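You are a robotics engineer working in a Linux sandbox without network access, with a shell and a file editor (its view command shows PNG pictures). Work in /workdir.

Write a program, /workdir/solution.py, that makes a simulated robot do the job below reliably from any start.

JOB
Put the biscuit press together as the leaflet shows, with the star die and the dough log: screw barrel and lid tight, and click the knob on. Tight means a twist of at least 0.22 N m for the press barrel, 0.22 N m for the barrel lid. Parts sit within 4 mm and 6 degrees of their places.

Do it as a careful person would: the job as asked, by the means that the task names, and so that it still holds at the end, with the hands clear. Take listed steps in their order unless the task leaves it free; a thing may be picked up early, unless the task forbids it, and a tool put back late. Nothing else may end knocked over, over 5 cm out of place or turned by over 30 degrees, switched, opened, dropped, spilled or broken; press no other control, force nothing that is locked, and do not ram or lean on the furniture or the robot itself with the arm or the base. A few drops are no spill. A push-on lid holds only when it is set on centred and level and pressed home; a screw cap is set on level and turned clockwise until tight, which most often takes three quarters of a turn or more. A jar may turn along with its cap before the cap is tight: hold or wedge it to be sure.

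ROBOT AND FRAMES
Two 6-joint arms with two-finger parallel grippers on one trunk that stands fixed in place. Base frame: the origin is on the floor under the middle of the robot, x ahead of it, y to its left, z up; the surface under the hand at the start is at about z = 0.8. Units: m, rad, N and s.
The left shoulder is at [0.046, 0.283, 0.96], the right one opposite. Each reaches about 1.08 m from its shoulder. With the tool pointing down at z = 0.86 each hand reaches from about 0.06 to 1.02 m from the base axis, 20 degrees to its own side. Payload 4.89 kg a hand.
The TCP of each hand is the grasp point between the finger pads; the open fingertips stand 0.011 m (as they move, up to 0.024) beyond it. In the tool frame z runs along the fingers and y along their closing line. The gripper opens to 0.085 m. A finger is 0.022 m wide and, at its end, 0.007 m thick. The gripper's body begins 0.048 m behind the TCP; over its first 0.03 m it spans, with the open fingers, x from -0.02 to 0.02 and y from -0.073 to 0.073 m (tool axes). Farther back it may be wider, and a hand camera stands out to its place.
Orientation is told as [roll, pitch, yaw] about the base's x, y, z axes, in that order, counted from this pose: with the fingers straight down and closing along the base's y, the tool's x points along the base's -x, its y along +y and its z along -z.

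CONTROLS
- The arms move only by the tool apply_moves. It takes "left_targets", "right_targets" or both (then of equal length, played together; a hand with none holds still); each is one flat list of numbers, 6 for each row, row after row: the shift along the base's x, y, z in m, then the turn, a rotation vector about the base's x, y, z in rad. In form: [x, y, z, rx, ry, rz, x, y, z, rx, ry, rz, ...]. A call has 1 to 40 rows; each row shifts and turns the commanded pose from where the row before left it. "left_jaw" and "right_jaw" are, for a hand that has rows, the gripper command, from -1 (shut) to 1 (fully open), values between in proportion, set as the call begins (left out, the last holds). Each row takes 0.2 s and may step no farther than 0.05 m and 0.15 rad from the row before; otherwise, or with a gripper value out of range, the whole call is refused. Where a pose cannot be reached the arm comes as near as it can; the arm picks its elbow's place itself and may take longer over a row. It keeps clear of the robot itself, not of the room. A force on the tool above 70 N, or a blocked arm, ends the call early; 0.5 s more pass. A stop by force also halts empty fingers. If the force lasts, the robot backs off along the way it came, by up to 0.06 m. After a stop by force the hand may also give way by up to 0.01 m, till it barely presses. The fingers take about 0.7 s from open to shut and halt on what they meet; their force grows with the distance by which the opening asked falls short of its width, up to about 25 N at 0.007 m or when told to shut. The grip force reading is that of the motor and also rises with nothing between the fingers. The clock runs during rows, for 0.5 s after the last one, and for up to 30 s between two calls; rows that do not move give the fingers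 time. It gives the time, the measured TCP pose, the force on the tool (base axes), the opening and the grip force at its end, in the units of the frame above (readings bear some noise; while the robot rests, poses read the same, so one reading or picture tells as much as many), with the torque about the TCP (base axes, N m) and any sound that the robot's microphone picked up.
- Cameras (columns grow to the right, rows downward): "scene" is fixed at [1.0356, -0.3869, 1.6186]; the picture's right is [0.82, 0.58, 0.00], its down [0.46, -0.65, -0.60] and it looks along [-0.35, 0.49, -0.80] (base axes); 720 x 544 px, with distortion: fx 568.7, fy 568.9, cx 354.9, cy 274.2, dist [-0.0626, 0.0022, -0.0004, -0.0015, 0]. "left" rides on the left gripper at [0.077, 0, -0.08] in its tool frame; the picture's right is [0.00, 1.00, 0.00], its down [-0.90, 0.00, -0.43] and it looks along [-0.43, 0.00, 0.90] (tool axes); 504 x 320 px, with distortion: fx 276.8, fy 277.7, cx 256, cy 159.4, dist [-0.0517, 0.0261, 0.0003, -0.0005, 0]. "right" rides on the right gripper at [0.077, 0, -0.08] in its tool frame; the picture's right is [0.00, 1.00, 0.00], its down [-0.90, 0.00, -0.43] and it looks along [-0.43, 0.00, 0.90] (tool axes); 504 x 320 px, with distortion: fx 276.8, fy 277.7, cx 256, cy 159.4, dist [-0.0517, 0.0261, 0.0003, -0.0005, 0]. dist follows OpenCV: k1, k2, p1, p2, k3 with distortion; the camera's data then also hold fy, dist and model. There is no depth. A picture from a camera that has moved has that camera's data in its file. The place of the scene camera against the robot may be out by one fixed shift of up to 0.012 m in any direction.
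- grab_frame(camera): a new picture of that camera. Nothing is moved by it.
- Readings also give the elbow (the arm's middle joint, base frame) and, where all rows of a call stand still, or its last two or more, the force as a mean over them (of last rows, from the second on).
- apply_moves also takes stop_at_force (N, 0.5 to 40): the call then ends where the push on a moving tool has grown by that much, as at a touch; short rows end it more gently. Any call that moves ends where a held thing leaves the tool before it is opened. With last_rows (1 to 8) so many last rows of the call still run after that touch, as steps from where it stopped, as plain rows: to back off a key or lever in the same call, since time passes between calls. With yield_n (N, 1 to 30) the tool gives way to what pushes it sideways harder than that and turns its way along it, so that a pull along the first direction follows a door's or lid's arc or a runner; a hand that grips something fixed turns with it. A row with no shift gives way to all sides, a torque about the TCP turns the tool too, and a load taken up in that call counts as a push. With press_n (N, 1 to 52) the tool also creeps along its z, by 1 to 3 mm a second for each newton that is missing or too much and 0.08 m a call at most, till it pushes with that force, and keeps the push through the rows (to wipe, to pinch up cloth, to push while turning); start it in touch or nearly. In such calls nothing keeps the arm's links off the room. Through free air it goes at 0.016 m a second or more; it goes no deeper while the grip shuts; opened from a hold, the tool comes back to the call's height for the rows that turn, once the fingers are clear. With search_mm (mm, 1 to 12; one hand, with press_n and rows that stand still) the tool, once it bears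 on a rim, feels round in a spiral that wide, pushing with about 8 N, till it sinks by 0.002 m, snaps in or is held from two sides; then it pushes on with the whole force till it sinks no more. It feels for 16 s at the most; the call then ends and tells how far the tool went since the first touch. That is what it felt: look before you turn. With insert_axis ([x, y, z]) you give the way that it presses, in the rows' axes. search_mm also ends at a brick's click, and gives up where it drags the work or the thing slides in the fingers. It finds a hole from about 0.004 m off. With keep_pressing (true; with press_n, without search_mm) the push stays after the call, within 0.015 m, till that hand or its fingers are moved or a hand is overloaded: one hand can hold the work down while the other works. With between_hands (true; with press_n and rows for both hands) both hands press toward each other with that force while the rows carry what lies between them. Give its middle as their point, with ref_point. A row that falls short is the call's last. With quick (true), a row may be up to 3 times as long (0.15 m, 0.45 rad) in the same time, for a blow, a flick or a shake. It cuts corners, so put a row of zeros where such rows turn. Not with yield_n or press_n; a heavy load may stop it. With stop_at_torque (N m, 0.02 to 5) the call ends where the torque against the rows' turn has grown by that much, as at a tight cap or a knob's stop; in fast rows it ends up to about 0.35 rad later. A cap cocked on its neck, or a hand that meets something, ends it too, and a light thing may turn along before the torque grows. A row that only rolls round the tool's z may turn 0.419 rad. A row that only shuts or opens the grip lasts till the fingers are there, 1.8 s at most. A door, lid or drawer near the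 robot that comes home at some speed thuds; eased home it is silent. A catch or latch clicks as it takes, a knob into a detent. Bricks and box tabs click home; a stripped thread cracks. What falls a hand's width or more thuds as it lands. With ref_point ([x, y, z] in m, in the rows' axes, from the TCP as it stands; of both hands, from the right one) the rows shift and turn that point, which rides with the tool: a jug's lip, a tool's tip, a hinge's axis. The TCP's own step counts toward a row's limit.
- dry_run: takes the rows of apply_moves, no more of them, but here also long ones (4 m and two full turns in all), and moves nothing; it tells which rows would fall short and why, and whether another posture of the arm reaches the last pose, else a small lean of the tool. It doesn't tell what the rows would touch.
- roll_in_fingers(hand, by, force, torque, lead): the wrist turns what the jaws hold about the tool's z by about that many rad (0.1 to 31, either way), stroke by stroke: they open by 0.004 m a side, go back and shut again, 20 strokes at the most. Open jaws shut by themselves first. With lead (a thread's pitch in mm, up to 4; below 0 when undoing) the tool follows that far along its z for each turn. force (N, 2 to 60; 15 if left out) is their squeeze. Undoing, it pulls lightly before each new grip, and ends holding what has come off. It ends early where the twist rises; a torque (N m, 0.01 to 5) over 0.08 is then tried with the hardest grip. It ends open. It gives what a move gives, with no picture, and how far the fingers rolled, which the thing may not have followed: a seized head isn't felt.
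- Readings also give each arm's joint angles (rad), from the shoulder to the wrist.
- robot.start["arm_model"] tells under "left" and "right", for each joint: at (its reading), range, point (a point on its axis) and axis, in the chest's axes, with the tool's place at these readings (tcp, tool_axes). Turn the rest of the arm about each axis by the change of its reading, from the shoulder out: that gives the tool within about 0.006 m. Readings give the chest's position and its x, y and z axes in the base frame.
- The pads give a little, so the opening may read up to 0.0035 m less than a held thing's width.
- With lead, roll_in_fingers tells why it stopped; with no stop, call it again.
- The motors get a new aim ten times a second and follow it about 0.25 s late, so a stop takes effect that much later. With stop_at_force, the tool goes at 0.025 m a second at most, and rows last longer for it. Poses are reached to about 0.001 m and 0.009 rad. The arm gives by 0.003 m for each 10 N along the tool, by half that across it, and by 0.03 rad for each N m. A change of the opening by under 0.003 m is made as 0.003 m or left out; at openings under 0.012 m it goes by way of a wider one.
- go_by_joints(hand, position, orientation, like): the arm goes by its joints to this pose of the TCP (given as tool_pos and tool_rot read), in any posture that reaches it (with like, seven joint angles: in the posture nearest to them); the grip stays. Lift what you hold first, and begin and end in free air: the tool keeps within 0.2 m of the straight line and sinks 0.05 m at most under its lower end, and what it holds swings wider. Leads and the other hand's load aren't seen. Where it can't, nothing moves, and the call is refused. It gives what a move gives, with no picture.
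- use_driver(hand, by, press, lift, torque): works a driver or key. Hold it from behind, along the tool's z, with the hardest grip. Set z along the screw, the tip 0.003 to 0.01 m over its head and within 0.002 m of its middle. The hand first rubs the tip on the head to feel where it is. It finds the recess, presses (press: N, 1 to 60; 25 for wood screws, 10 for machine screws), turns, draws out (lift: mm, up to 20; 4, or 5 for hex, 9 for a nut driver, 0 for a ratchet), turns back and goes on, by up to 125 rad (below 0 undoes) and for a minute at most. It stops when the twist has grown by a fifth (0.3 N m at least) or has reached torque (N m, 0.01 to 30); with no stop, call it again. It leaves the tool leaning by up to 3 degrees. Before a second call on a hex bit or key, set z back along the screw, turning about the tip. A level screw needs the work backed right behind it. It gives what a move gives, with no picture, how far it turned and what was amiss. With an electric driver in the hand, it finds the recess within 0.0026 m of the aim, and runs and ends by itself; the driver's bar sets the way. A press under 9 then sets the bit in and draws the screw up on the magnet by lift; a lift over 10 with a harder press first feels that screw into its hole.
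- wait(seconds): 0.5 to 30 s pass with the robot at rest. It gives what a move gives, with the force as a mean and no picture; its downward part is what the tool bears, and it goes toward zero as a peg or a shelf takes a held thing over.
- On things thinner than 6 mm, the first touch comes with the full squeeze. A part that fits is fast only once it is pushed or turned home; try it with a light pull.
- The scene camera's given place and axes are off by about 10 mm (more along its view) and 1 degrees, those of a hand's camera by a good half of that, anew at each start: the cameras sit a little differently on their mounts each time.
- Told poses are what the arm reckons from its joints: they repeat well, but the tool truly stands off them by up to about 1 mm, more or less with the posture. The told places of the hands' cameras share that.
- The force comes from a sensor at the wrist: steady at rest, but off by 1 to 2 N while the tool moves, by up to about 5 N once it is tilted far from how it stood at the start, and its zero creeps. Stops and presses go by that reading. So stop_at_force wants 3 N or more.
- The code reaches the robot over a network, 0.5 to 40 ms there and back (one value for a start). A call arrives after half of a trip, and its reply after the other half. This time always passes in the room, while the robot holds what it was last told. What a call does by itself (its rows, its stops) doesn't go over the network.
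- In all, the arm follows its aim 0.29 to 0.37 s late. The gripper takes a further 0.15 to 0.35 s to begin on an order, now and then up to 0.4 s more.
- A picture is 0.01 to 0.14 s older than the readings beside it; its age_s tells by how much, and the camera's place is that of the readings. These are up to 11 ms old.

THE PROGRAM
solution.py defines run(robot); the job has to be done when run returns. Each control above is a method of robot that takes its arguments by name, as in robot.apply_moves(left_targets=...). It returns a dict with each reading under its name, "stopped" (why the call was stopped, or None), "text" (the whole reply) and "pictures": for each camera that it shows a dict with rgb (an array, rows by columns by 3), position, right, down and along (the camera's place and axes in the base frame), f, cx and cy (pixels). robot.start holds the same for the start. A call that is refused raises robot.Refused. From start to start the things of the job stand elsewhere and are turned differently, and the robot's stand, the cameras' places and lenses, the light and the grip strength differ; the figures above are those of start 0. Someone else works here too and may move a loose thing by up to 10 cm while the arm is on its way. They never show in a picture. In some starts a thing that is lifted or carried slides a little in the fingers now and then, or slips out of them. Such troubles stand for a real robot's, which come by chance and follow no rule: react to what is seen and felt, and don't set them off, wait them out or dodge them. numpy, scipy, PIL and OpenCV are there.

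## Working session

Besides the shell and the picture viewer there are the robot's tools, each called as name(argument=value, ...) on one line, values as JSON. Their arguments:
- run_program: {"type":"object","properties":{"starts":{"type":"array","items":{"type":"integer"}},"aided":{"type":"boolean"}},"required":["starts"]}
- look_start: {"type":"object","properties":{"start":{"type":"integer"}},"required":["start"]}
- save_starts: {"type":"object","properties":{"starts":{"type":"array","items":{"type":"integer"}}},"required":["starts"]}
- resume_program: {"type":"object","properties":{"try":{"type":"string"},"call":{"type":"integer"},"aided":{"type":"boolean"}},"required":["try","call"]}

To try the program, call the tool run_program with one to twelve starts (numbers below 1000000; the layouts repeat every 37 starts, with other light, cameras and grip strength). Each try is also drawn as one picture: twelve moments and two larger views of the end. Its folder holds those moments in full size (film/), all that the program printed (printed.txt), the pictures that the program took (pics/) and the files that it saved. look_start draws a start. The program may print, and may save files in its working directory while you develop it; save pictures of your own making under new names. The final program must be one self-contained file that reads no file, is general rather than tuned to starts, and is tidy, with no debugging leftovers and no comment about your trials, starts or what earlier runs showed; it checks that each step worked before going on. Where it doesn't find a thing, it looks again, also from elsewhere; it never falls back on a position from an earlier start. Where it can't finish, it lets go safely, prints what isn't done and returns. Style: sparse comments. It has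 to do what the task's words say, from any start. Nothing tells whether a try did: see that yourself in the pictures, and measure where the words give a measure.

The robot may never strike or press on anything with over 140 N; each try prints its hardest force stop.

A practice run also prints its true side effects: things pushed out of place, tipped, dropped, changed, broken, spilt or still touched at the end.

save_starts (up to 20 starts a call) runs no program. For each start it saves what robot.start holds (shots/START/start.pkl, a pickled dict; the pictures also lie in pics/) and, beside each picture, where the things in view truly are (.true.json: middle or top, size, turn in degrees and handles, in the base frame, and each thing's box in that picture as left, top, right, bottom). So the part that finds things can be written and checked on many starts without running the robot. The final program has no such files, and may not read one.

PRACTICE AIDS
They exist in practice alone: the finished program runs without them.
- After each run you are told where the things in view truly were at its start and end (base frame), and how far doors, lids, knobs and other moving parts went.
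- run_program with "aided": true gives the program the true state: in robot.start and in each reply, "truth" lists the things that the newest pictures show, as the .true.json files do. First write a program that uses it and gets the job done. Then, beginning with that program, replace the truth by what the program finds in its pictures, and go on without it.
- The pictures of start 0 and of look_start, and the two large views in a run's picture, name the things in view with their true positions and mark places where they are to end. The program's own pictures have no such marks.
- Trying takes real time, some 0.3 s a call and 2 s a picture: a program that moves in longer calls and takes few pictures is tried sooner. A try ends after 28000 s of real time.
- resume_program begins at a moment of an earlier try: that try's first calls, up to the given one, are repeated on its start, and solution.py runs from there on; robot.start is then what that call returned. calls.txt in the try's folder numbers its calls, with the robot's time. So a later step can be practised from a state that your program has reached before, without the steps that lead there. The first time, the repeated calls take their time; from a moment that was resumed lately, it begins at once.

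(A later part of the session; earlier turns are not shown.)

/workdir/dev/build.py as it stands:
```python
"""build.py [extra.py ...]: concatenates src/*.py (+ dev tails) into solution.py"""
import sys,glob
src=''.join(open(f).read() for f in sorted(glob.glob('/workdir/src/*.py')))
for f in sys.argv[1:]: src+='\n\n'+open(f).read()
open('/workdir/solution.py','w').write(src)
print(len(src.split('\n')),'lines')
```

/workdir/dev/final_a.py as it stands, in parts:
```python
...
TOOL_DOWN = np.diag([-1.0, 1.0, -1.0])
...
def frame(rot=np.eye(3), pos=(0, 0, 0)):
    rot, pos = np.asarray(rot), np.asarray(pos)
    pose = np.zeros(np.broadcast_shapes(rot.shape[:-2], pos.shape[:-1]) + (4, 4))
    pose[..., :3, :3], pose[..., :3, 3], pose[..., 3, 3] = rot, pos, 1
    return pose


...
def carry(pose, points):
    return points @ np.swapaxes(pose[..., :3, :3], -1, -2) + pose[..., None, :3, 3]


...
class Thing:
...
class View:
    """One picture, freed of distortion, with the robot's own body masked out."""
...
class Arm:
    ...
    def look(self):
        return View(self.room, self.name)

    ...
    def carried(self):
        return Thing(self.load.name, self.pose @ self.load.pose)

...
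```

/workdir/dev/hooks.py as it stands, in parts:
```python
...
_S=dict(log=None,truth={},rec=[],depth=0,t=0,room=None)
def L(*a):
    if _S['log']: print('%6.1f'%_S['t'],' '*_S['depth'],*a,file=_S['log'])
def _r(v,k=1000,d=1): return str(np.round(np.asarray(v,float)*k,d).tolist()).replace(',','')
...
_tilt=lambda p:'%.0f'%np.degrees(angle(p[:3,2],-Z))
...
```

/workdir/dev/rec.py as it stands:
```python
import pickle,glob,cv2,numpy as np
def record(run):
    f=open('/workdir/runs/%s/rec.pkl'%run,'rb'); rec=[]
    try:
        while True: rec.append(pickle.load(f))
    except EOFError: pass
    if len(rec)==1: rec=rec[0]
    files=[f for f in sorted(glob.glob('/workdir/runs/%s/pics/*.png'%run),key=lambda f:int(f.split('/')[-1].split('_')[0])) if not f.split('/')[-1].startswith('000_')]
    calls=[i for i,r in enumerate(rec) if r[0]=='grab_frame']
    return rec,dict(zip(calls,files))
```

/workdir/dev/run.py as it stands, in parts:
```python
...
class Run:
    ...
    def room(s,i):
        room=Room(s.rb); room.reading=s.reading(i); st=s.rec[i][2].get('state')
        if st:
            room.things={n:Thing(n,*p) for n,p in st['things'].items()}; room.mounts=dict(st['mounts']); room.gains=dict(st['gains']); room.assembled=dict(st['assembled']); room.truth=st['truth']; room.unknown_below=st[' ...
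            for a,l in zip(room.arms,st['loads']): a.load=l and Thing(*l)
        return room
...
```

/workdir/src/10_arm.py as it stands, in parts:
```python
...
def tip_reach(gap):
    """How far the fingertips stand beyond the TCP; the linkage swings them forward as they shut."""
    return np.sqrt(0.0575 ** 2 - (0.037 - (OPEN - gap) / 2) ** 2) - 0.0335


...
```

run_program(starts=[25,30,112,114,115,123,128,134,135,140])

```text
start 25: the simulator could not run this start; take another

start 30: the simulator could not run this start; take another

start 112: the program ran to its end; ended at 1881 s after 759 calls; force stops 0; side effects: none; picture: runs/037_start112/film.png
truly, at the start (base frame, m): biscuit press stand middle [0.791, 0.025, 0.849], turned 88.0 degrees; star die middle [0.809, -0.156, 0.818], turned 88.0 degrees; chilled dough log middle [0.888, -0.189, 0.837], turned -119.0 degrees; press piston middle [0.755, 0.239, 0.849], turned 131.0 degrees; stop collar middle [0.716, -0.083, 0.82], turned 87.0 degrees; press barrel middle [0.75, 0.161, 0.856], turned 88.0 degrees; barrel lid middle [0.869, 0.132, 0.82], turned 88.0 degrees; press knob middle [0.939, 0.087, 0.826], turned 84.0 degrees; press leaflet middle [0.536, 0.008, 0.933], turned 91.0 degrees; dough block middle [0.479, 0.292, 0.811]; dough block middle [0.575, 0.309, 0.811]; rough dough lump middle [0.48, 0.375, 0.814]; weighing scale middle [0.612, -0.4, 0.858], turned -90.0 degrees; dough ball middle [0.753, 0.305, 0.82]; flower die middle [0.729, -0.153, 0.818], turned 88.0 degrees; dough ball middle [0.678, 0.393, 0.817]
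truly, at the end (base frame, m): biscuit press stand middle [0.791, 0.025, 0.849], turned 86.0 degrees; press piston middle [0.79, 0.025, 0.983], turned 29.0 degrees; stop collar middle [0.791, 0.025, 0.976], turned 96.0 degrees; press barrel middle [0.791, 0.025, 0.918], turned 116.0 degrees; barrel lid middle [0.791, 0.025, 0.959], turned 69.0 degrees; press knob middle [0.79, 0.025, 1.024], turned 83.0 degrees; scale tare key middle [0.484, -0.44, 0.865], slid to -0.0 (shut 0.0, open 0.002); scale power key middle [0.484, -0.491, 0.865], slid to -0.0 (shut 0.0, open 0.002); dough ball middle [0.497, 0.459, 0.819]; rough dough lump middle [0.48, 0.375, 0.814]
truly, parts that move: scale tare key slides from 0 (shut) to 2 (open) mm: -0 at the start, -0 to -0 on the way, -0 at the end; scale power key slides from 0 (shut) to 2 (open) mm: -0 at the start, -0 to -0 on the way, -0 at the end
Looking again: the die won't go in
The press is put together.

start 114: the program ran to its end; ended at 1577 s after 627 calls; force stops 0; side effects: none; picture: runs/037_start114/film.png
truly, at the start (base frame, m): biscuit press stand middle [0.76, 0.07, 0.849], turned 90.0 degrees; star die middle [0.92, -0.096, 0.818], turned -120.0 degrees; chilled dough log middle [0.784, -0.116, 0.837], turned 135.0 degrees; press piston middle [0.835, 0.314, 0.842], turned 78.0 degrees; stop collar middle [0.915, 0.014, 0.82], turned -180.0 degrees; press barrel middle [0.782, 0.213, 0.842], turned 45.0 degrees; barrel lid middle [0.873, 0.192, 0.82], turned 93.0 degrees; press knob middle [0.943, 0.312, 0.814], turned -114.0 degrees; press leaflet middle [0.525, 0.06, 0.933], turned 90.0 degrees; dough block middle [0.48, 0.342, 0.811]; dough block middle [0.575, 0.359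, 0.811]; weighing scale middle [0.612, -0.35, 0.858], turned -90.0 degrees; rough dough lump middle [0.48, 0.425, 0.814]; scale tare key middle [0.484, -0.39, 0.865], slid to -0.0 (shut 0.0, open 0.002); flower die middle [0.705, -0.11, 0.818], turned 90.0 degrees; dough ball middle [0.678, 0.443, 0.817]
truly, at the end (base frame, m): biscuit press stand middle [0.761, 0.07, 0.849], turned 88.0 degrees; press piston middle [0.761, 0.07, 0.983], turned -25.0 degrees; stop collar middle [0.761, 0.071, 0.976], turned -165.0 degrees; press barrel middle [0.761, 0.07, 0.918], turned 66.0 degrees; barrel lid middle [0.761, 0.07, 0.959], turned 87.0 degrees; press knob middle [0.761, 0.07, 1.024], turned -155.0 degrees; scale power key middle [0.484, -0.441, 0.865], slid to -0.0 (shut 0.0, open 0.002); scale tare key middle [0.484, -0.39, 0.865], slid to -0.0 (shut 0.0, open 0.002); rough dough lump middle [0.48, 0.425, 0.814]; dough ball middle [0.497, 0.509, 0.819]
truly, parts that move: scale tare key slides from 0 (shut) to 2 (open) mm: -0 at the start, -0 to -0 on the way, -0 at the end; scale power key slides from 0 (shut) to 2 (open) mm: -0 at the start, -0 to -0 on the way, -0 at the end
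The press is put together.

start 115: the program ran to its end; ended at 1558 s after 544 calls; force stops 0; side effects: none; picture: runs/037_start115/film.png
truly, at the start (base frame, m): biscuit press stand middle [0.684, -0.023, 0.849], turned -152.0 degrees; star die middle [0.833, -0.049, 0.817], turned 9.0 degrees; chilled dough log middle [0.745, -0.212, 0.837], turned 12.0 degrees; press piston middle [0.736, 0.108, 0.849], turned 61.0 degrees; stop collar middle [0.685, -0.2, 0.82], turned 148.0 degrees; press barrel middle [0.604, 0.154, 0.842], turned -12.0 degrees; barrel lid middle [0.765, 0.229, 0.808], turned -77.0 degrees; press knob middle [0.856, 0.073, 0.814], turned -56.0 degrees; weighing scale middle [0.512, -0.45, 0.858], turned -90.0 degrees; dough block middle [0.475, 0.259, 0.811]; flower die middle [0.605, -0.21, 0.818], turned 90.0 degrees; dough ball middle [0.653, 0.255, 0.82]; dough ball middle [0.578, 0.343, 0.817]; dough block middle [0.379, 0.242, 0.811]; scale tare key middle [0.384, -0.49, 0.865], slid to -0.0 (shut 0.0, open 0.002); wooden biscuit press middle [0.785, -0.505, 0.843], turned -90.0 degrees
truly, at the end (base frame, m): biscuit press stand middle [0.685, -0.023, 0.849], turned -155.0 degrees; press piston middle [0.685, -0.023, 0.983], turned 40.0 degrees; stop collar middle [0.685, -0.023, 0.976], turned 159.0 degrees; press barrel middle [0.685, -0.023, 0.918], turned 41.0 degrees; barrel lid middle [0.685, -0.023, 0.959], turned -42.0 degrees; press knob middle [0.685, -0.023, 1.024], turned -89.0 degrees; scale tare key middle [0.384, -0.49, 0.865], slid to -0.0 (shut 0.0, open 0.002); scale power key middle [0.384, -0.541, 0.865], slid to -0.0 (shut 0.0, open 0.002); weighing scale middle [0.512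, -0.45, 0.858], turned -90.0 degrees; dough ball middle [0.385, 0.48, 0.818]; dough ball middle [0.397, 0.409, 0.819]; dough ball middle [0.456, 0.467, 0.818]; dough ball middle [0.479, 0.403, 0.819]; rough dough lump middle [0.38, 0.325, 0.814]
truly, parts that move: scale tare key slides from 0 (shut) to 2 (open) mm: -0 at the start, -0 to -0 on the way, -0 at the end; scale power key slides from 0 (shut) to 2 (open) mm: -0 at the start, -0 to -0 on the way, -0 at the end
The press is put together.

start 123: the program ran to its end; ended at 1807 s after 745 calls; force stops 0; side effects: none; picture: runs/037_start123/film.png
truly, at the start (base frame, m): biscuit press stand middle [0.783, 0.114, 0.849], turned 7.0 degrees; star die middle [0.916, -0.084, 0.818], turned -11.0 degrees; chilled dough log middle [0.821, -0.064, 0.837], turned 170.0 degrees; press piston middle [0.865, 0.375, 0.837], turned 100.0 degrees; stop collar middle [0.694, 0.014, 0.82], turned 45.0 degrees; press barrel middle [0.724, 0.33, 0.836], turned 1.0 degrees; barrel lid middle [0.835, 0.23, 0.82], turned 90.0 degrees; press knob middle [0.948, 0.315, 0.814], turned 175.0 degrees; scale tare key middle [0.484, -0.34, 0.865], slid to -0.0 (shut 0.0, open 0.002); weighing scale middle [0.612, -0.3, 0.858], turned -90.0 degrees; scale power key middle [0.484, -0.391, 0.865], slid to -0.0 (shut 0.0, open 0.002); dough block middle [0.575, 0.409, 0.811]; dough block middle [0.48, 0.392, 0.811]; rough dough lump middle [0.48, 0.475, 0.814]; press leaflet middle [0.525, 0.11, 0.933], turned 90.0 degrees; dough ball middle [0.678, 0.493, 0.817]
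truly, at the end (base frame, m): biscuit press stand middle [0.783, 0.114, 0.849], turned -7.0 degrees; press piston middle [0.783, 0.114, 0.983], turned 69.0 degrees; stop collar middle [0.783, 0.114, 0.976], turned 46.0 degrees; press barrel middle [0.783, 0.114, 0.918], turned 141.0 degrees; barrel lid middle [0.783, 0.114, 0.959], turned 81.0 degrees; press knob middle [0.783, 0.114, 1.024], turned 159.0 degrees; scale power key middle [0.484, -0.391, 0.865], slid to -0.0 (shut 0.0, open 0.002); scale tare key middle [0.484, -0.34, 0.865], slid to -0.0 (shut 0.0, open 0.002); rough dough lump middle [0.48, 0.475, 0.814]
truly, parts that move: scale tare key slides from 0 (shut) to 2 (open) mm: -0 at the start, -0 to -0 on the way, -0 at the end; scale power key slides from 0 (shut) to 2 (open) mm: -0 at the start, -0 to -0 on the way, -0 at the end
Looking again: the die won't go in
The press is put together.

start 128: the program ran to its end; ended at 1484 s after 579 calls; force stops 0; side effects: none; picture: runs/037_start128/film.png
truly, at the start (base frame, m): biscuit press stand middle [0.66, 0.02, 0.849], turned 90.0 degrees; star die middle [0.79, -0.205, 0.816], turned -131.0 degrees; chilled dough log middle [0.674, -0.093, 0.837], turned -5.0 degrees; press piston middle [0.742, 0.284, 0.837], turned 0.0 degrees; stop collar middle [0.809, -0.078, 0.82], turned -38.0 degrees; press barrel middle [0.611, 0.144, 0.842], turned 176.0 degrees; barrel lid middle [0.768, 0.192, 0.82], turned 81.0 degrees; press knob middle [0.808, 0.032, 0.826], turned -114.0 degrees; dough ball middle [0.653, 0.305, 0.82]; flower die middle [0.605, -0.16, 0.818], turned 90.0 degrees; dough block middle [0.474, 0.309, 0.811]; dough ball middle [0.647, 0.383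, 0.82]; dough ball middle [0.578, 0.393, 0.817]; press leaflet middle [0.425, 0.01, 0.933], turned 90.0 degrees; weighing scale middle [0.512, -0.4, 0.858], turned -90.0 degrees; dough block middle [0.379, 0.292, 0.811]
truly, at the end (base frame, m): biscuit press stand middle [0.66, 0.02, 0.849], turned 89.0 degrees; press piston middle [0.659, 0.02, 0.983], turned -29.0 degrees; stop collar middle [0.659, 0.021, 0.976], turned -29.0 degrees; press barrel middle [0.66, 0.02, 0.918], turned 67.0 degrees; barrel lid middle [0.66, 0.02, 0.959], turned 58.0 degrees; press knob middle [0.659, 0.02, 1.024], turned -123.0 degrees; scale tare key middle [0.384, -0.44, 0.865], slid to -0.0 (shut 0.0, open 0.002); scale power key middle [0.384, -0.491, 0.865], slid to -0.0 (shut 0.0, open 0.002); weighing scale middle [0.512, -0.4, 0.858], turned -90.0 degrees; rough dough lump middle [0.38, 0.375, 0.814]; dough ball middle [0.479, 0.453, 0.819]
truly, parts that move: scale tare key slides from 0 (shut) to 2 (open) mm: -0 at the start, -0 to -0 on the way, -0 at the end; scale power key slides from 0 (shut) to 2 (open) mm: -0 at the start, -0 to -0 on the way, -0 at the end
The press is put together.

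start 134: the program ran to its end; ended at 1508 s after 544 calls; force stops 0; side effects: none; picture: runs/037_start134/film.png
truly, at the start (base frame, m): biscuit press stand middle [0.726, 0.001, 0.849], turned 178.0 degrees; star die middle [0.77, -0.215, 0.818], turned -125.0 degrees; chilled dough log middle [0.7, -0.109, 0.837], turned 121.0 degrees; press piston middle [0.628, 0.182, 0.849], turned -77.0 degrees; stop collar middle [0.848, -0.273, 0.811], turned 3.0 degrees; press barrel middle [0.729, 0.14, 0.842], turned 130.0 degrees; barrel lid middle [0.793, 0.247, 0.808], turned -23.0 degrees; press knob middle [0.876, 0.019, 0.826], turned 30.0 degrees; dough ball middle [0.703, 0.255, 0.82]; dough block middle [0.525, 0.259, 0.811]; dough ball middle [0.628, 0.343, 0.817]; dough ball middle [0.697, 0.333, 0.82]; press leaflet middle [0.474, -0.042, 0.933], turned 90.0 degrees; weighing scale middle [0.562, -0.45, 0.858], turned -90.0 degrees; flower die middle [0.655, -0.21, 0.818], turned 90.0 degrees; dough ball middle [0.672, 0.415, 0.819]
truly, at the end (base frame, m): biscuit press stand middle [0.726, 0.001, 0.849], turned 178.0 degrees; press piston middle [0.727, 0.0, 0.983], turned -86.0 degrees; stop collar middle [0.727, 0.001, 0.976], turned 126.0 degrees; press barrel middle [0.726, 0.001, 0.918], turned 99.0 degrees; barrel lid middle [0.726, 0.001, 0.959], turned -39.0 degrees; press knob middle [0.727, 0.0, 1.024], turned 47.0 degrees; scale tare key middle [0.434, -0.49, 0.865], slid to -0.0 (shut 0.0, open 0.002); scale power key middle [0.434, -0.541, 0.865], slid to -0.0 (shut 0.0, open 0.002); dough ball middle [0.435, 0.48, 0.818]; dough ball middle [0.447, 0.409, 0.819]; dough ball middle [0.431, 0.562, 0.818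]; weighing scale middle [0.562, -0.45, 0.858], turned -90.0 degrees; dough ball middle [0.506, 0.467, 0.818]
truly, parts that move: scale tare key slides from 0 (shut) to 2 (open) mm: -0 at the start, -0 to -0 on the way, -0 at the end; scale power key slides from 0 (shut) to 2 (open) mm: -0 at the start, -0 to -0 on the way, -0 at the end
The press is put together.

start 135: the program ran to its end; ended at 1538 s after 543 calls; force stops 0; side effects: none; picture: runs/037_start135/film.png
truly, at the start (base frame, m): biscuit press stand middle [0.66, 0.12, 0.849], turned 90.0 degrees; star die middle [0.685, -0.06, 0.818], turned 90.0 degrees; chilled dough log middle [0.765, 0.073, 0.837], turned 144.0 degrees; press piston middle [0.715, 0.408, 0.813], turned 2.0 degrees; stop collar middle [0.683, -0.004, 0.82], turned 151.0 degrees; press barrel middle [0.57, 0.338, 0.84], turned 174.0 degrees; barrel lid middle [0.777, 0.154, 0.82], turned 168.0 degrees; press knob middle [0.807, 0.378, 0.814], turned -166.0 degrees; weighing scale middle [0.512, -0.3, 0.858], turned -90.0 degrees; wooden biscuit press middle [0.785, -0.355, 0.843], turned -90.0 degrees; flower die middle [0.605, -0.06, 0.818], turned 90.0 degrees; press leaflet middle [0.433, 0.113, 0.933], turned 88.0 degrees; dough block middle [0.474, 0.409, 0.811]; dough ball middle [0.653, 0.405, 0.82]; dough block middle [0.379, 0.392, 0.811]; ribbon die middle [0.75, 0.005, 0.818], turned 90.0 degrees
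truly, at the end (base frame, m): biscuit press stand middle [0.66, 0.121, 0.849], turned 83.0 degrees; press piston middle [0.66, 0.121, 0.983], turned 124.0 degrees; stop collar middle [0.66, 0.121, 0.976], turned 146.0 degrees; press barrel middle [0.66, 0.121, 0.918], turned -163.0 degrees; barrel lid middle [0.66, 0.121, 0.959], turned 175.0 degrees; press knob middle [0.66, 0.121, 1.024], turned 114.0 degrees; scale power key middle [0.384, -0.391, 0.865], slid to -0.0 (shut 0.0, open 0.002); scale tare key middle [0.384, -0.34, 0.865], slid to -0.0 (shut 0.0, open 0.002); rough dough lump middle [0.38, 0.475, 0.814]; dough ball middle [0.397, 0.559, 0.819]; dough block middle [0.474, 0.409, 0.811]; dough ball middle [0.479, 0.553, 0.819]; weighing scale middle [0.512, -0.3, 0.858], turned -90.0 degrees
truly, parts that move: scale power key slides from 0 (shut) to 2 (open) mm: -0 at the start, -0 to -0 on the way, -0 at the end; scale tare key slides from 0 (shut) to 2 (open) mm: -0 at the start, -0 to -0 on the way, -0 at the end
The press is put together.

start 140: the program ran to its end; ended at 1402 s after 513 calls; force stops 0; side effects: none; picture: runs/037_start140/film.png
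truly, at the start (base frame, m): biscuit press stand middle [0.71, 0.12, 0.849], turned 90.0 degrees; star die middle [0.78, -0.087, 0.818], turned 147.0 degrees; chilled dough log middle [0.851, -0.06, 0.837], turned -111.0 degrees; press piston middle [0.633, 0.365, 0.842], turned -29.0 degrees; stop collar middle [0.794, 0.085, 0.82], turned -92.0 degrees; press barrel middle [0.807, 0.41, 0.83], turned 154.0 degrees; barrel lid middle [0.808, 0.257, 0.82], turned -74.0 degrees; press knob middle [0.892, 0.246, 0.814], turned 41.0 degrees; press leaflet middle [0.475, 0.11, 0.933], turned 90.0 degrees; weighing scale middle [0.562, -0.3, 0.858], turned -90.0 degrees; scale tare key middle [0.434, -0.34, 0.865], slid to -0.0 (shut 0.0, open 0.002); flower die middle [0.655, -0.06, 0.818], turned 90.0 degrees; dough block middle [0.429, 0.392, 0.811]; dough block middle [0.524, 0.409, 0.811]; scale power key middle [0.434, -0.391, 0.865], slid to -0.0 (shut 0.0, open 0.002); rough dough lump middle [0.43, 0.475, 0.814]
truly, at the end (base frame, m): biscuit press stand middle [0.71, 0.12, 0.849], turned 88.0 degrees; press piston middle [0.709, 0.12, 0.983], turned -137.0 degrees; stop collar middle [0.709, 0.12, 0.976], turned -129.0 degrees; press barrel middle [0.71, 0.12, 0.918], turned -16.0 degrees; barrel lid middle [0.71, 0.12, 0.959], turned -78.0 degrees; press knob middle [0.709, 0.12, 1.024], turned 25.0 degrees; scale power key middle [0.434, -0.391, 0.865], slid to -0.0 (shut 0.0, open 0.002); scale tare key middle [0.434, -0.34, 0.865], slid to -0.0 (shut 0.0, open 0.002); rough dough lump middle [0.43, 0.475, 0.814]; dough block middle [0.429, 0.392, 0.811]; dough ball middle [0.447, 0.559, 0.819]
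truly, parts that move: scale tare key slides from 0 (shut) to 2 (open) mm: -0 at the start, -0 to -0 on the way, -0 at the end; scale power key slides from 0 (shut) to 2 (open) mm: -0 at the start, -0 to -0 on the way, -0 at the end
The press is put together.
```

```bash
cd /workdir
ls runs/037_start112 runs/037_start112/pics | head -30; sed -n 55,110p runs/037_start112/calls.txt | awk '{printf "%s:%s:%s ", $1,$2,substr($4,1,4)}'; echo; grep -h "let_go die" runs/03[2-6]*/log.txt | awk '{print $NF}' | tr '\n' ' '; echo; for d in runs/03[2-6]*; do n=$(awk '/> assemble die/{f=1} /> assemble barrel/{f=0} f&&/draw_back/{c++} END{print c+0}' $d/log.txt); [ $n -gt 0 ] && echo -n "$(basename $d):$n "; done
```

```text
runs/037_start112:
calls.txt
film
film.png
pics
printed.txt
solution.py

runs/037_start112/pics:
000_left.json
000_left.png
000_right.json
000_right.png
000_scene.json
000_scene.png
006_scene.json
006_scene.png
008_left.json
008_left.png
011_left.json
011_left.png
015_right.json
015_right.png
018_right.json
018_right.png
023_left.json
023_left.png
026_left.json
026_left.png
028_left.json
55:221.4:appl 56:221.5:grab 57:223.0:appl 58:223.0:grab 59:224.1:appl 60:225.8:appl 61:227.1:appl 62:227.1:grab 63:229.2:appl 64:230.8:appl 65:233.8:appl 66:233.9:grab 67:239.8:appl 68:239.8:grab 69:245.9:appl 70:245.9:grab 71:246.0:grab 72:250.9:appl 73:252.7:appl 74:252.8:grab 75:258.7:appl 76:258.7:grab 77:264.6:appl 78:264.6:grab 79:264.7:grab 80:269.5:appl 81:271.5:appl 82:272.7:appl 83:273.7:appl 84:274.9:appl 85:276.8:appl 86:277.8:appl 87:279.0:appl 88:280.1:appl 89:281.3:appl 90:283.4:appl 91:284.4:appl 92:285.6:appl 93:286.7:appl 94:286.7:grab 95:292.6:appl 96:292.6:grab 97:298.5:appl 98:298.6:grab 99:298.6:grab 100:303.5:appl 101:305.4:appl 102:306.6:appl 103:307.6:appl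 104:308.6:appl 105:309.9:appl 106:311.4:appl 107:312.5:appl 108:313.7:appl 109:314.8:appl 110:315.8:appl 
73.1] 72.4] 73.4] 73.0] 73.6] 73.2] 73.5] 72.8] 73.0] 73.0] 72.2] 72.5] 0.5] 73.5] 73.3] 72.9] 0.8] 73.5] 73.2] 72.4] 72.8] 73.7] 72.7] 73.6] 73.2] 73.0] 73.4] 72.8] 73.2] 72.8] 73.5] 73.4] 72.9] 73.0] 73.7] 72.5] 72.8] 73.4] 73.2] 72.6] 
032_start24:4 032_start27:1 033_start33:1 033_start36:12 033_start37:1 033_start39:4 034_start44:3 034_start45:4 034_start68:1 036_start80:4 036_start82:3 036_start96:1 
```

View /workdir/runs/037_start112/film.png

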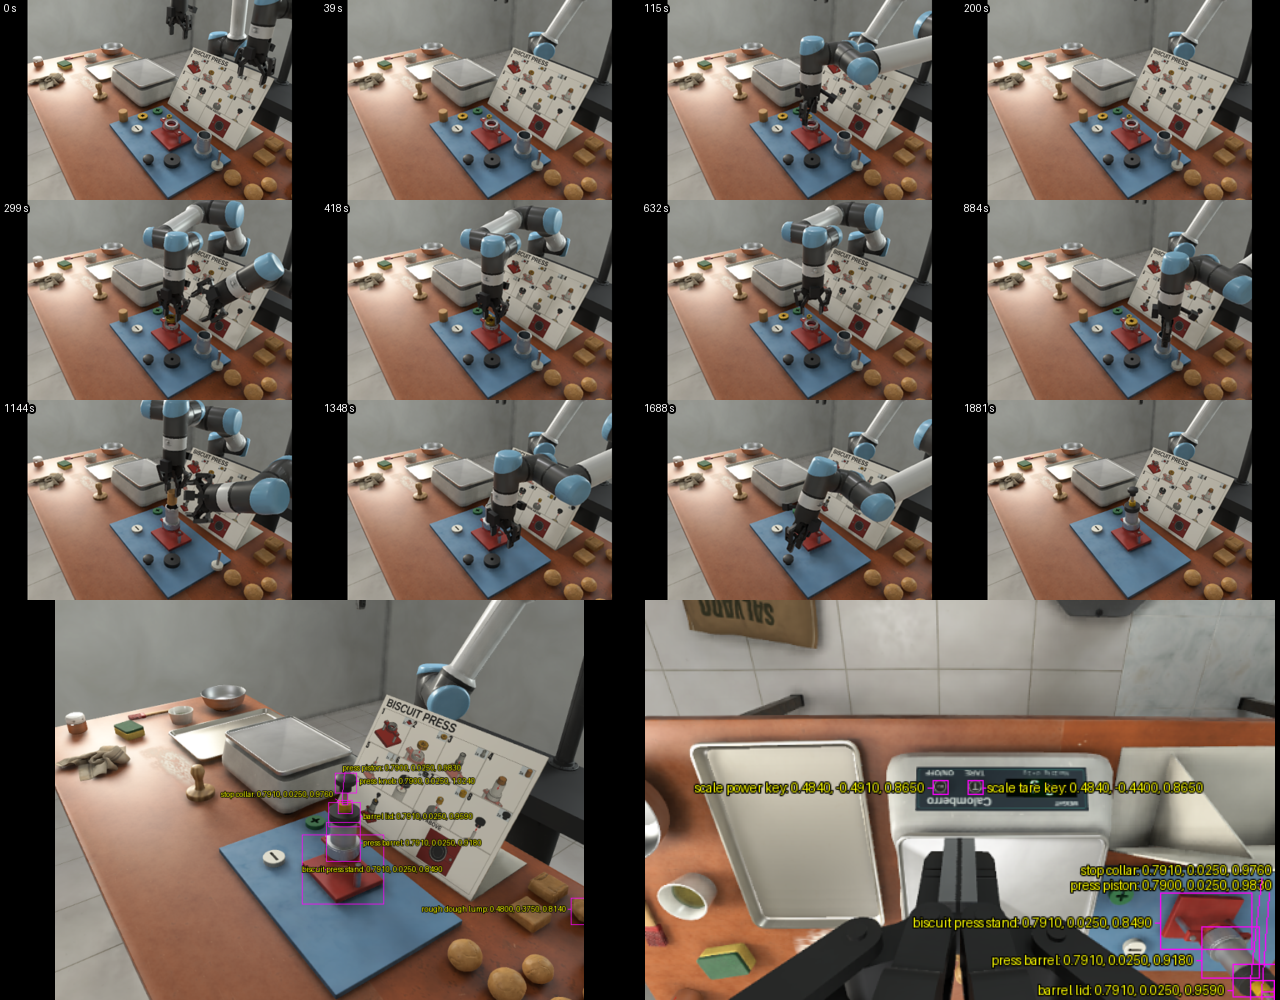

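```bash
cd /workdir/dev; cat > t20.py <<'E'
"""die insertions: foot height / offset at every touch"""
from run import *
import os,sys
for d in sorted(glob.glob('/workdir/runs/%s_*'%sys.argv[1])):
    name=os.path.basename(d)
    if not os.path.exists(d+'/rec.pkl'): continue
    rec,_=record(name); out=[]
    for i,(k,a,q) in enumerate(rec):
        st=q.get('state')
        if not st or k!='apply_moves' or not q['stopped'] or 'stop_at_force' not in a: continue
        for h,l in zip(('left','right'),st['loads']):
            if l and l[0]=='die' and h+'_targets' in a:
                pose=frame(Rotation.from_euler('xyz',q[h+'_tool_rot']).as_matrix()@TOOL_DOWN,q[h+'_tool_pos'])
                t=Thing('die',pose@l[1]); rel=(t.foot-st['things']['stand'][0][:3,3])*1000
                if rel[2]>60:
                    tip=carry(pose,np.array([(x,0,tip_reach(.046)) for x in(-.011,.011)]))[:,2].min()*1000-st['things']['stand'][0][2,3]*1000
                    out.append('%.1f(%.1f,%.1f|%.1f)'%(rel[2],rel[0],rel[1],tip))
    if len(out)>1 or len(sys.argv)>2: print(name,' '.join(out))
E
python3 t20.py '03[2-6]'; echo; python3 t20.py '036' all
```

```text
032_start24 73.9(0.2,0.3|76.0) 74.2(0.2,0.2|76.2) 73.9(0.6,0.6|76.2) 74.1(0.1,0.9|76.3) 73.6(-0.3,-0.0|75.8)
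032_start27 73.8(-0.1,-0.2|77.8) 73.5(-0.1,-0.2|77.5)
033_start33 74.7(0.1,0.2|79.4) 72.5(0.3,0.0|77.2)
033_start36 74.6(-0.1,-0.1|78.5) 74.9(-0.1,-0.2|78.9) 74.9(0.6,0.0|78.5) 74.8(0.3,0.7|78.4) 73.8(-1.0,0.5|77.5) 73.9(-0.2,-0.5|77.5) 75.4(0.7,-0.4|79.1) 75.8(0.1,-0.6|79.4) 76.4(1.8,0.1|80.2) 76.4(1.9,1.1|80.2) 76.3(0.1,2.0|80.1) 75.4(-1.0,0.9|79.2) 73.3(-1.6,-0.4|77.1)
033_start37 75.3(0.5,0.1|79.2) 72.9(0.1,-0.2|76.8)
033_start39 75.2(0.4,0.4|79.4) 75.4(-0.2,0.3|79.6) 75.8(0.6,-0.3|79.7) 75.9(0.3,1.2|79.8) 73.5(-0.4,0.1|77.4)
034_start44 75.0(0.2,0.5|78.2) 75.1(0.4,0.2|78.3) 75.2(0.7,0.2|79.3) 72.8(0.0,0.3|76.8)
034_start45 74.9(0.2,0.1|78.0) 73.8(-0.2,-0.1|76.9) 75.4(1.1,0.2|78.7) 74.5(0.1,0.2|77.8) 73.7(-0.6,0.5|77.0)
034_start68 75.8(0.1,-0.5|79.5) 73.4(-0.3,-0.0|77.0)
036_start80 74.8(-0.2,0.2|78.8) 74.4(0.2,-0.1|78.4) 75.7(1.1,0.1|79.8) 75.7(0.6,1.0|79.8) 73.0(-0.2,0.3|77.1)
036_start82 74.2(0.1,0.1|79.0) 74.1(0.2,-0.3|79.0) 74.3(0.7,0.3|78.6) 73.7(0.1,0.9|77.9)
036_start96 74.2(0.2,-0.1|78.2) 72.6(-0.8,-0.2|76.6)

036_start101 73.5(0.3,-0.3|77.4)
036_start108 73.4(-0.3,0.3|75.9)
036_start113 72.9(-0.0,-0.0|77.9)
036_start80 74.8(-0.2,0.2|78.8) 74.4(0.2,-0.1|78.4) 75.7(1.1,0.1|79.8) 75.7(0.6,1.0|79.8) 73.0(-0.2,0.3|77.1)
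036_start82 74.2(0.1,0.1|79.0) 74.1(0.2,-0.3|79.0) 74.3(0.7,0.3|78.6) 73.7(0.1,0.9|77.9)
036_start87 72.5(0.2,-0.5|75.9)
036_start88 72.8(-0.3,-0.3|77.8)
036_start90 73.4(-0.3,0.5|77.2)
036_start95 73.2(0.2,-0.0|76.0)
036_start96 74.2(0.2,-0.1|78.2) 72.6(-0.8,-0.2|76.6)
```

```bash
cd /workdir; awk '/> assemble die/{f=1} /> assemble barrel/{f=0} f' runs/033_start36/log.txt | grep -v ' pic ' | grep -vE '^ *[0-9.]+ +\.[0-9]+ [lr] [0-9]+ +(\{.(left|right)_jaw[^}]*\})? *\[' | grep -vE 'saf: 6' | cut -c1-190 | sed -E 's/ +/ /g' | head -70
```

```text
 162.4 > assemble die
 162.4 > locate die
 182.7 < locate die mid[817.7 -108.6 817.8] tilt0.0 sc0.73 ERR[0.7 -0.6 -0.4] ttilt0 cpu1.2
 189.5 < plan_move cost3.42 right tilt0 open62 lean0 hold[0.0 0.0 26.3] cpu19.6
 189.5 > pick die
 217.1 = pick die mid[817.5 -108.6 817.8] tilt0.0 sc0.73 ERR[0.5 -0.6 -0.4] ttilt0 agree0.72 
 220.0 .60 r 4 {'stop_at_force': 6} [818.0 -108.5 840.9] F [1.0 -0.5 0.7] g 62.4 
 221.3 .61 r 3 {'stop_at_force': 6} [817.9 -108.3 838.3] F [0.4 -0.5 0.5] g 62.4 
 221.3 = pick die mid[817.4 -108.3 817.8] tilt0.0 sc0.73 ERR[0.4 -0.3 -0.4] ttilt0 agree0.55 
 225.4 < pick cpu0.3
 225.4 > insert 
 245.6 < watch 3 views die mid[709.5 -81.2 927.8] tilt2.0 sc0.00 ERR[-0.5 -0.2 1.4] ttilt0 hold[1.4 -0.9 25.4] lean-2.3 sc0.41 cpu1.8
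 245.6 < find_mouth [0.0 0.0] standERR[-0.1 -0.4 -0.4] ttilt0 cpu1.8
 265.3 < watch 3 views die mid[708.8 -80.5 906.8] tilt2.8 sc0.00 ERR[-1.2 -0.5 0.6] ttilt2 hold[2.0 -0.7 25.4] lean0.7 sc0.43 cpu2.1
 265.3 < find_mouth [0.0 0.0] standERR[-0.1 -0.4 -0.4] ttilt0 cpu2.1
 268.5 .82 r 2 {'stop_at_force': 6} [712.3 -79.4 916.8] F [0.5 -0.1 -1.3] g 45.6 
 269.6 .83 r 2 {'stop_at_force': 6} [712.3 -79.4 916.4] F [0.8 -0.3 -1.2] g 45.6 
 270.6 .84 r 2 {'stop_at_force': 6} [711.3 -79.8 916.0] F [0.4 -0.4 -1.0] g 45.6 
 271.7 .85 r 2 {'stop_at_force': 6} [712.1 -79.6 915.6] F [0.4 -0.5 -1.0] g 45.6 
 272.8 .86 r 2 {'stop_at_force': 6} [712.3 -79.3 913.8] F [0.8 -0.4 -0.9] g 45.6 
 274.4 .87 r 10 {'stop_at_force': 3} [712.0 -79.4 912.0] F [0.1 -0.3 -1.4] g 45.6 ['stopped in row 6 (right hand): the force on the tool changed by as much as was asked; the ']
 276.8 .89 r 3 {'stop_at_force': 6} [712.0 -79.5 918.7] F [0.7 -0.3 -1.2] g 45.6 
 276.8 < draw_back True cpu0.0
 277.9 .90 r 2 {'stop_at_force': 6} [711.8 -79.6 917.7] F [0.8 -0.2 -1.5] g 45.6 
 279.1 .91 r 3 {'stop_at_force': 6} [711.8 -79.5 914.4] F [0.4 -0.2 -1.2] g 45.6 
 280.9 .92 r 10 {'stop_at_force': 3} [711.8 -79.5 912.3] F [0.1 -0.5 0.2] g 45.6 ['stopped in row 6 (right hand): the force on the tool changed by as much as was asked; the ']
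 283.3 .94 r 3 {'stop_at_force': 6} [712.7 -79.0 918.9] F [0.2 -0.2 -1.4] g 45.6 
 283.3 < draw_back True cpu0.0
 302.0 < watch 3 views die mid[710.1 -80.1 907.0] tilt2.4 sc0.00 ERR[-0.9 -0.1 1.7] ttilt0 hold[1.7 -0.6 25.2] lean-1.8 sc0.44 cpu1.9
 302.0 < find_mouth [0.0 0.0] standERR[-0.1 -0.4 -0.4] ttilt0 cpu1.9
 305.1 .104 r 2 {'stop_at_force': 6} [711.9 -79.4 916.8] F [0.7 -0.3 -0.8] g 45.6 
 306.2 .105 r 2 {'stop_at_force': 6} [712.3 -80.4 916.2] F [0.4 -0.1 -1.0] g 45.6 
 307.2 .106 r 2 {'stop_at_force': 6} [711.5 -80.1 915.4] F [0.8 -0.3 -0.9] g 45.6 
 308.3 .107 r 2 {'stop_at_force': 6} [711.5 -80.0 914.9] F [1.1 -0.3 -0.9] g 45.6 
 310.1 .108 r 10 {'stop_at_force': 3} [711.2 -79.9 912.2] F [-0.3 0.0 0.2] g 45.6 ['stopped in row 6 (right hand): the force on the tool changed by as much as was asked; the ']
 312.5 .110 r 3 {'stop_at_force': 6} [710.4 -80.2 918.2] F [1.0 -0.3 -1.9] g 45.6 
 312.5 < draw_back True cpu0.0
 313.6 .111 r 2 {'stop_at_force': 6} [711.2 -79.0 917.0] F [0.7 -0.3 -1.4] g 45.6 
 314.8 .112 r 3 {'stop_at_force': 6} [711.2 -78.8 914.3] F [0.5 -0.3 -1.4] g 45.6 
 316.8 .113 r 10 {'stop_at_force': 3} [710.9 -79.3 912.1] F [-0.1 -1.2 -0.1] g 45.6 ['stopped in row 7 (right hand): the force on the tool changed by as much as was asked; the ']
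 319.2 .115 r 3 {'stop_at_force': 6} [710.8 -79.6 918.5] F [0.1 -0.2 -1.7] g 45.6 
 319.2 < draw_back True cpu0.0
 320.2 .116 r 2 {'stop_at_force': 6} [709.9 -79.8 917.1] F [0.7 0.0 -1.4] g 45.6 
 321.5 .117 r 3 {'stop_at_force': 6} [709.9 -79.8 914.3] F [0.5 0.0 -1.3] g 45.6 
 323.7 .118 r 10 {'stop_at_force': 3} [709.9 -79.3 911.1] F [0.6 -0.5 0.8] g 45.6 ['stopped in row 9 (right hand): the force on the tool changed by as much as was asked; the ']
 326.1 .120 r 3 {'stop_at_force': 6} [709.9 -79.1 918.3] F [0.4 -0.3 -1.6] g 45.6 
 326.1 < draw_back True cpu0.0
 327.2 .121 r 2 {'stop_at_force': 6} [710.4 -80.5 917.9] F [0.4 0.1 -1.4] g 45.6 
 328.3 .122 r 2 {'stop_at_force': 6} [710.2 -80.2 917.2] F [0.4 -0.2 -1.1] g 45.6 
 329.6 .123 r 3 {'stop_at_force': 6} [710.1 -80.6 914.4] F [0.4 0.1 -1.1] g 45.6 
 331.7 .124 r 10 {'stop_at_force': 3} [710.4 -80.4 911.2] F [0.7 -0.4 1.1] g 45.6 ['stopped in row 8 (right hand): the force on the tool changed by as much as was asked; the ']
 334.1 .126 r 3 {'stop_at_force': 6} [710.1 -80.1 918.8] F [0.4 -0.4 -1.9] g 45.6 
 334.1 < draw_back True cpu0.0
 335.2 .127 r 2 {'stop_at_force': 6} [710.7 -81.1 917.5] F [0.5 -0.3 -1.1] g 45.6 
 336.2 .128 r 2 {'stop_at_force': 6} [710.8 -81.2 917.0] F [0.7 0.3 -1.7] g 45.6 
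 337.3 .129 r 2 {'stop_at_force': 6} [710.9 -81.1 915.8] F [0.4 -0.2 -1.4] g 45.6 
 338.4 .130 r 2 {'stop_at_force': 6} [710.9 -81.2 915.7] F [0.4 -0.4 -1.4] g 45.6 
 339.5 .131 r 2 {'stop_at_force': 6} [710.6 -80.3 914.2] F [0.6 -0.4 -1.5] g 45.6 
 340.6 .132 r 2 {'stop_at_force': 6} [711.4 -80.5 913.7] F [0.8 -0.3 -1.0] g 45.6 
 341.7 .133 r 2 {'stop_at_force': 6} [711.5 -80.7 914.6] F [0.7 -0.3 -1.2] g 45.6 
 343.3 .134 r 10 {'stop_at_force': 3} [711.5 -80.2 912.7] F [0.0 0.2 -0.2] g 45.6 ['stopped in row 5 (right hand): the force on the tool changed by as much as was asked; the ']
 345.6 .136 r 3 {'stop_at_force': 6} [711.5 -80.3 918.8] F [0.4 -0.1 -1.7] g 45.6 
 345.6 < draw_back True cpu0.0
 364.3 < watch 3 views die mid[709.2 -80.2 906.7] tilt2.1 sc0.00 ERR[-0.8 -0.2 0.3] ttilt2 hold[1.9 -0.4 24.9] lean0.2 sc0.44 cpu1.9
 364.3 < find_mouth [0.0 0.0] standERR[-0.1 -0.4 -0.4] ttilt0 cpu1.9
 367.4 .146 r 2 {'stop_at_force': 6} [712.0 -79.5 916.6] F [0.6 -0.5 -0.8] g 45.6 
 368.5 .147 r 2 {'stop_at_force': 6} [712.0 -79.5 916.1] F [0.6 -0.5 -0.9] g 45.6 
 369.5 .148 r 2 {'stop_at_force': 6} [712.0 -79.5 915.7] F [0.7 -0.6 -0.9] g 45.6 
 370.6 .149 r 2 {'stop_at_force': 6} [712.0 -79.5 915.2] F [0.6 -0.4 -0.9] g 45.6 
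 371.7 .150 r 2 {'stop_at_force': 6} [711.0 -79.8 914.8] F [0.7 -0.5 -0.9] g 45.6 
```

```bash
cd /workdir; cat > dev/tail_die.py <<'E'
_asm=assemble
def assemble(room,name):
    if name=='die':
        _asm(room,name); room.arms[0].look(); room.arms[1].look(); View(room,'scene')
        u=_S['truth']; L('TRUE die',_r(np.array(u['die']['centre'][:2])-u['stand']['centre'][:2]),_r(u['die']['foot_top_z']),u['die'].get('tilt'))
_db=draw_back
def draw_back(arm,h):
    arm.look(); u=_S['truth']
    L('TOUCH est',_r(arm.carried.foot-arm.room.things['stand'].foot),'true',_r(np.array(u['die']['centre'][:2])-u['stand']['centre'][:2]),_r(np.array(u['die']['foot_top_z'])-.812),u['die'].get('tilt'),'tool',_tilt(arm.pose))
    return _db(arm,h)
E
python3 dev/build.py dev/hooks.py dev/tail_die.py
```

```text
1965 lines
```

run_program(starts=[112,123,114], aided=true)

```text
start 112: the program ran to its end; ended at 310 s after 107 calls; force stops 0; side effects: none; picture: runs/038_start112/film.png
truly, at the start (base frame, m): biscuit press stand middle [0.791, 0.025, 0.849], turned 88.0 degrees; star die middle [0.809, -0.156, 0.818], turned 88.0 degrees; chilled dough log middle [0.888, -0.189, 0.837], turned -119.0 degrees; press piston middle [0.755, 0.239, 0.849], turned 131.0 degrees; stop collar middle [0.716, -0.083, 0.82], turned 87.0 degrees; press barrel middle [0.75, 0.161, 0.856], turned 88.0 degrees; barrel lid middle [0.869, 0.132, 0.82], turned 88.0 degrees; press knob middle [0.939, 0.087, 0.826], turned 84.0 degrees; press leaflet middle [0.536, 0.008, 0.933], turned 91.0 degrees; dough block middle [0.479, 0.292, 0.811]; dough block middle [0.575, 0.309, 0.811]; rough dough lump middle [0.48, 0.375, 0.814]; weighing scale middle [0.612, -0.4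, 0.858], turned -90.0 degrees; dough ball middle [0.753, 0.305, 0.82]; flower die middle [0.729, -0.153, 0.818], turned 88.0 degrees; dough ball middle [0.678, 0.393, 0.817]
truly, at the end (base frame, m): biscuit press stand middle [0.791, 0.025, 0.849], turned 88.0 degrees; star die middle [0.791, 0.024, 0.89], turned 91.0 degrees; chilled dough log middle [0.888, -0.189, 0.837], turned -119.0 degrees; press piston middle [0.755, 0.239, 0.849], turned 131.0 degrees; stop collar middle [0.716, -0.083, 0.82], turned 87.0 degrees; press barrel middle [0.75, 0.161, 0.856], turned 88.0 degrees; barrel lid middle [0.869, 0.132, 0.82], turned 88.0 degrees; press knob middle [0.939, 0.087, 0.826], turned 84.0 degrees; scale tare key middle [0.484, -0.44, 0.865], slid to -0.0 (shut 0.0, open 0.002); scale power key middle [0.484, -0.491, 0.865], slid to -0.0 (shut 0.0, open 0.002)
truly, parts that move: scale tare key slides from 0 (shut) to 2 (open) mm: -0 at the start, -0 to -0 on the way, -0 at the end; scale power key slides from 0 (shut) to 2 (open) mm: -0 at the start, -0 to -0 on the way, -0 at the end
The press is put together.

start 123: the program ran to its end; ended at 304 s after 120 calls; force stops 0; side effects: none; picture: runs/038_start123/film.png
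truly, at the start (base frame, m): biscuit press stand middle [0.783, 0.114, 0.849], turned 7.0 degrees; star die middle [0.916, -0.084, 0.818], turned -11.0 degrees; chilled dough log middle [0.821, -0.064, 0.837], turned 170.0 degrees; press piston middle [0.865, 0.375, 0.837], turned 100.0 degrees; stop collar middle [0.694, 0.014, 0.82], turned 45.0 degrees; press barrel middle [0.724, 0.33, 0.836], turned 1.0 degrees; barrel lid middle [0.835, 0.23, 0.82], turned 90.0 degrees; press knob middle [0.948, 0.315, 0.814], turned 175.0 degrees; scale tare key middle [0.484, -0.34, 0.865], slid to -0.0 (shut 0.0, open 0.002); weighing scale middle [0.612, -0.3, 0.858], turned -90.0 degrees; scale power key middle [0.484, -0.391, 0.865], slid to -0.0 (shut 0.0, open 0.002); dough block middle [0.575, 0.409, 0.811]; dough block middle [0.48, 0.392, 0.811]; rough dough lump middle [0.48, 0.475, 0.814]; press leaflet middle [0.525, 0.11, 0.933], turned 90.0 degrees; dough ball middle [0.678, 0.493, 0.817]
truly, at the end (base frame, m): biscuit press stand middle [0.783, 0.114, 0.849], turned 7.0 degrees; star die middle [0.783, 0.114, 0.89], turned 3.0 degrees; chilled dough log middle [0.821, -0.064, 0.837], turned 170.0 degrees; press piston middle [0.865, 0.375, 0.837], turned 100.0 degrees; stop collar middle [0.694, 0.014, 0.82], turned 45.0 degrees; press barrel middle [0.729, 0.33, 0.836], turned 0.0 degrees; barrel lid middle [0.835, 0.23, 0.82], turned 90.0 degrees; press knob middle [0.948, 0.315, 0.814], turned 175.0 degrees; scale power key middle [0.484, -0.391, 0.865], slid to -0.0 (shut 0.0, open 0.002); scale tare key middle [0.484, -0.34, 0.865], slid to -0.0 (shut 0.0, open 0.002); rough dough lump middle [0.48, 0.475, 0.814]; dough block middle [0.48,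 0.392, 0.811]
truly, parts that move: scale tare key slides from 0 (shut) to 2 (open) mm: -0 at the start, -0 to -0 on the way, -0 at the end; scale power key slides from 0 (shut) to 2 (open) mm: -0 at the start, -0 to -0 on the way, -0 at the end
The press is put together.

start 114: the program ran to its end; ended at 313 s after 103 calls; force stops 0; side effects: none; picture: runs/038_start114/film.png
truly, at the start (base frame, m): biscuit press stand middle [0.76, 0.07, 0.849], turned 90.0 degrees; star die middle [0.92, -0.096, 0.818], turned -120.0 degrees; chilled dough log middle [0.784, -0.116, 0.837], turned 135.0 degrees; press piston middle [0.835, 0.314, 0.842], turned 78.0 degrees; stop collar middle [0.915, 0.014, 0.82], turned -180.0 degrees; press barrel middle [0.782, 0.213, 0.842], turned 45.0 degrees; barrel lid middle [0.873, 0.192, 0.82], turned 93.0 degrees; press knob middle [0.943, 0.312, 0.814], turned -114.0 degrees; press leaflet middle [0.525, 0.06, 0.933], turned 90.0 degrees; dough block middle [0.48, 0.342, 0.811]; dough block middle [0.575, 0.359, 0.811]; weighing scale middle [0.612, -0.35, 0.858], turned -90.0 degrees; rough dough lump middle [0.48, 0.425, 0.814]; scale tare key middle [0.484, -0.39, 0.865], slid to -0.0 (shut 0.0, open 0.002); flower die middle [0.705, -0.11, 0.818], turned 90.0 degrees; dough ball middle [0.678, 0.443, 0.817]
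truly, at the end (base frame, m): biscuit press stand middle [0.76, 0.07, 0.849], turned 90.0 degrees; star die middle [0.76, 0.07, 0.89], turned -99.0 degrees; chilled dough log middle [0.784, -0.116, 0.837], turned 135.0 degrees; press piston middle [0.835, 0.314, 0.842], turned 78.0 degrees; stop collar middle [0.915, 0.014, 0.82], turned -180.0 degrees; press barrel middle [0.774, 0.221, 0.842], turned 116.0 degrees; barrel lid middle [0.873, 0.192, 0.82], turned 93.0 degrees; press knob middle [0.943, 0.312, 0.814], turned -114.0 degrees; scale power key middle [0.484, -0.441, 0.865], slid to -0.0 (shut 0.0, open 0.002); scale tare key middle [0.484, -0.39, 0.865], slid to -0.0 (shut 0.0, open 0.002); rough dough lump middle [0.48, 0.425, 0.814]; dough ball middle [0.497, 0.509, 0.819]
truly, parts that move: scale tare key slides from 0 (shut) to 2 (open) mm: -0 at the start, -0 to -0 on the way, -0 at the end; scale power key slides from 0 (shut) to 2 (open) mm: -0 at the start, -0 to -0 on the way, -0 at the end
The press is put together.
```

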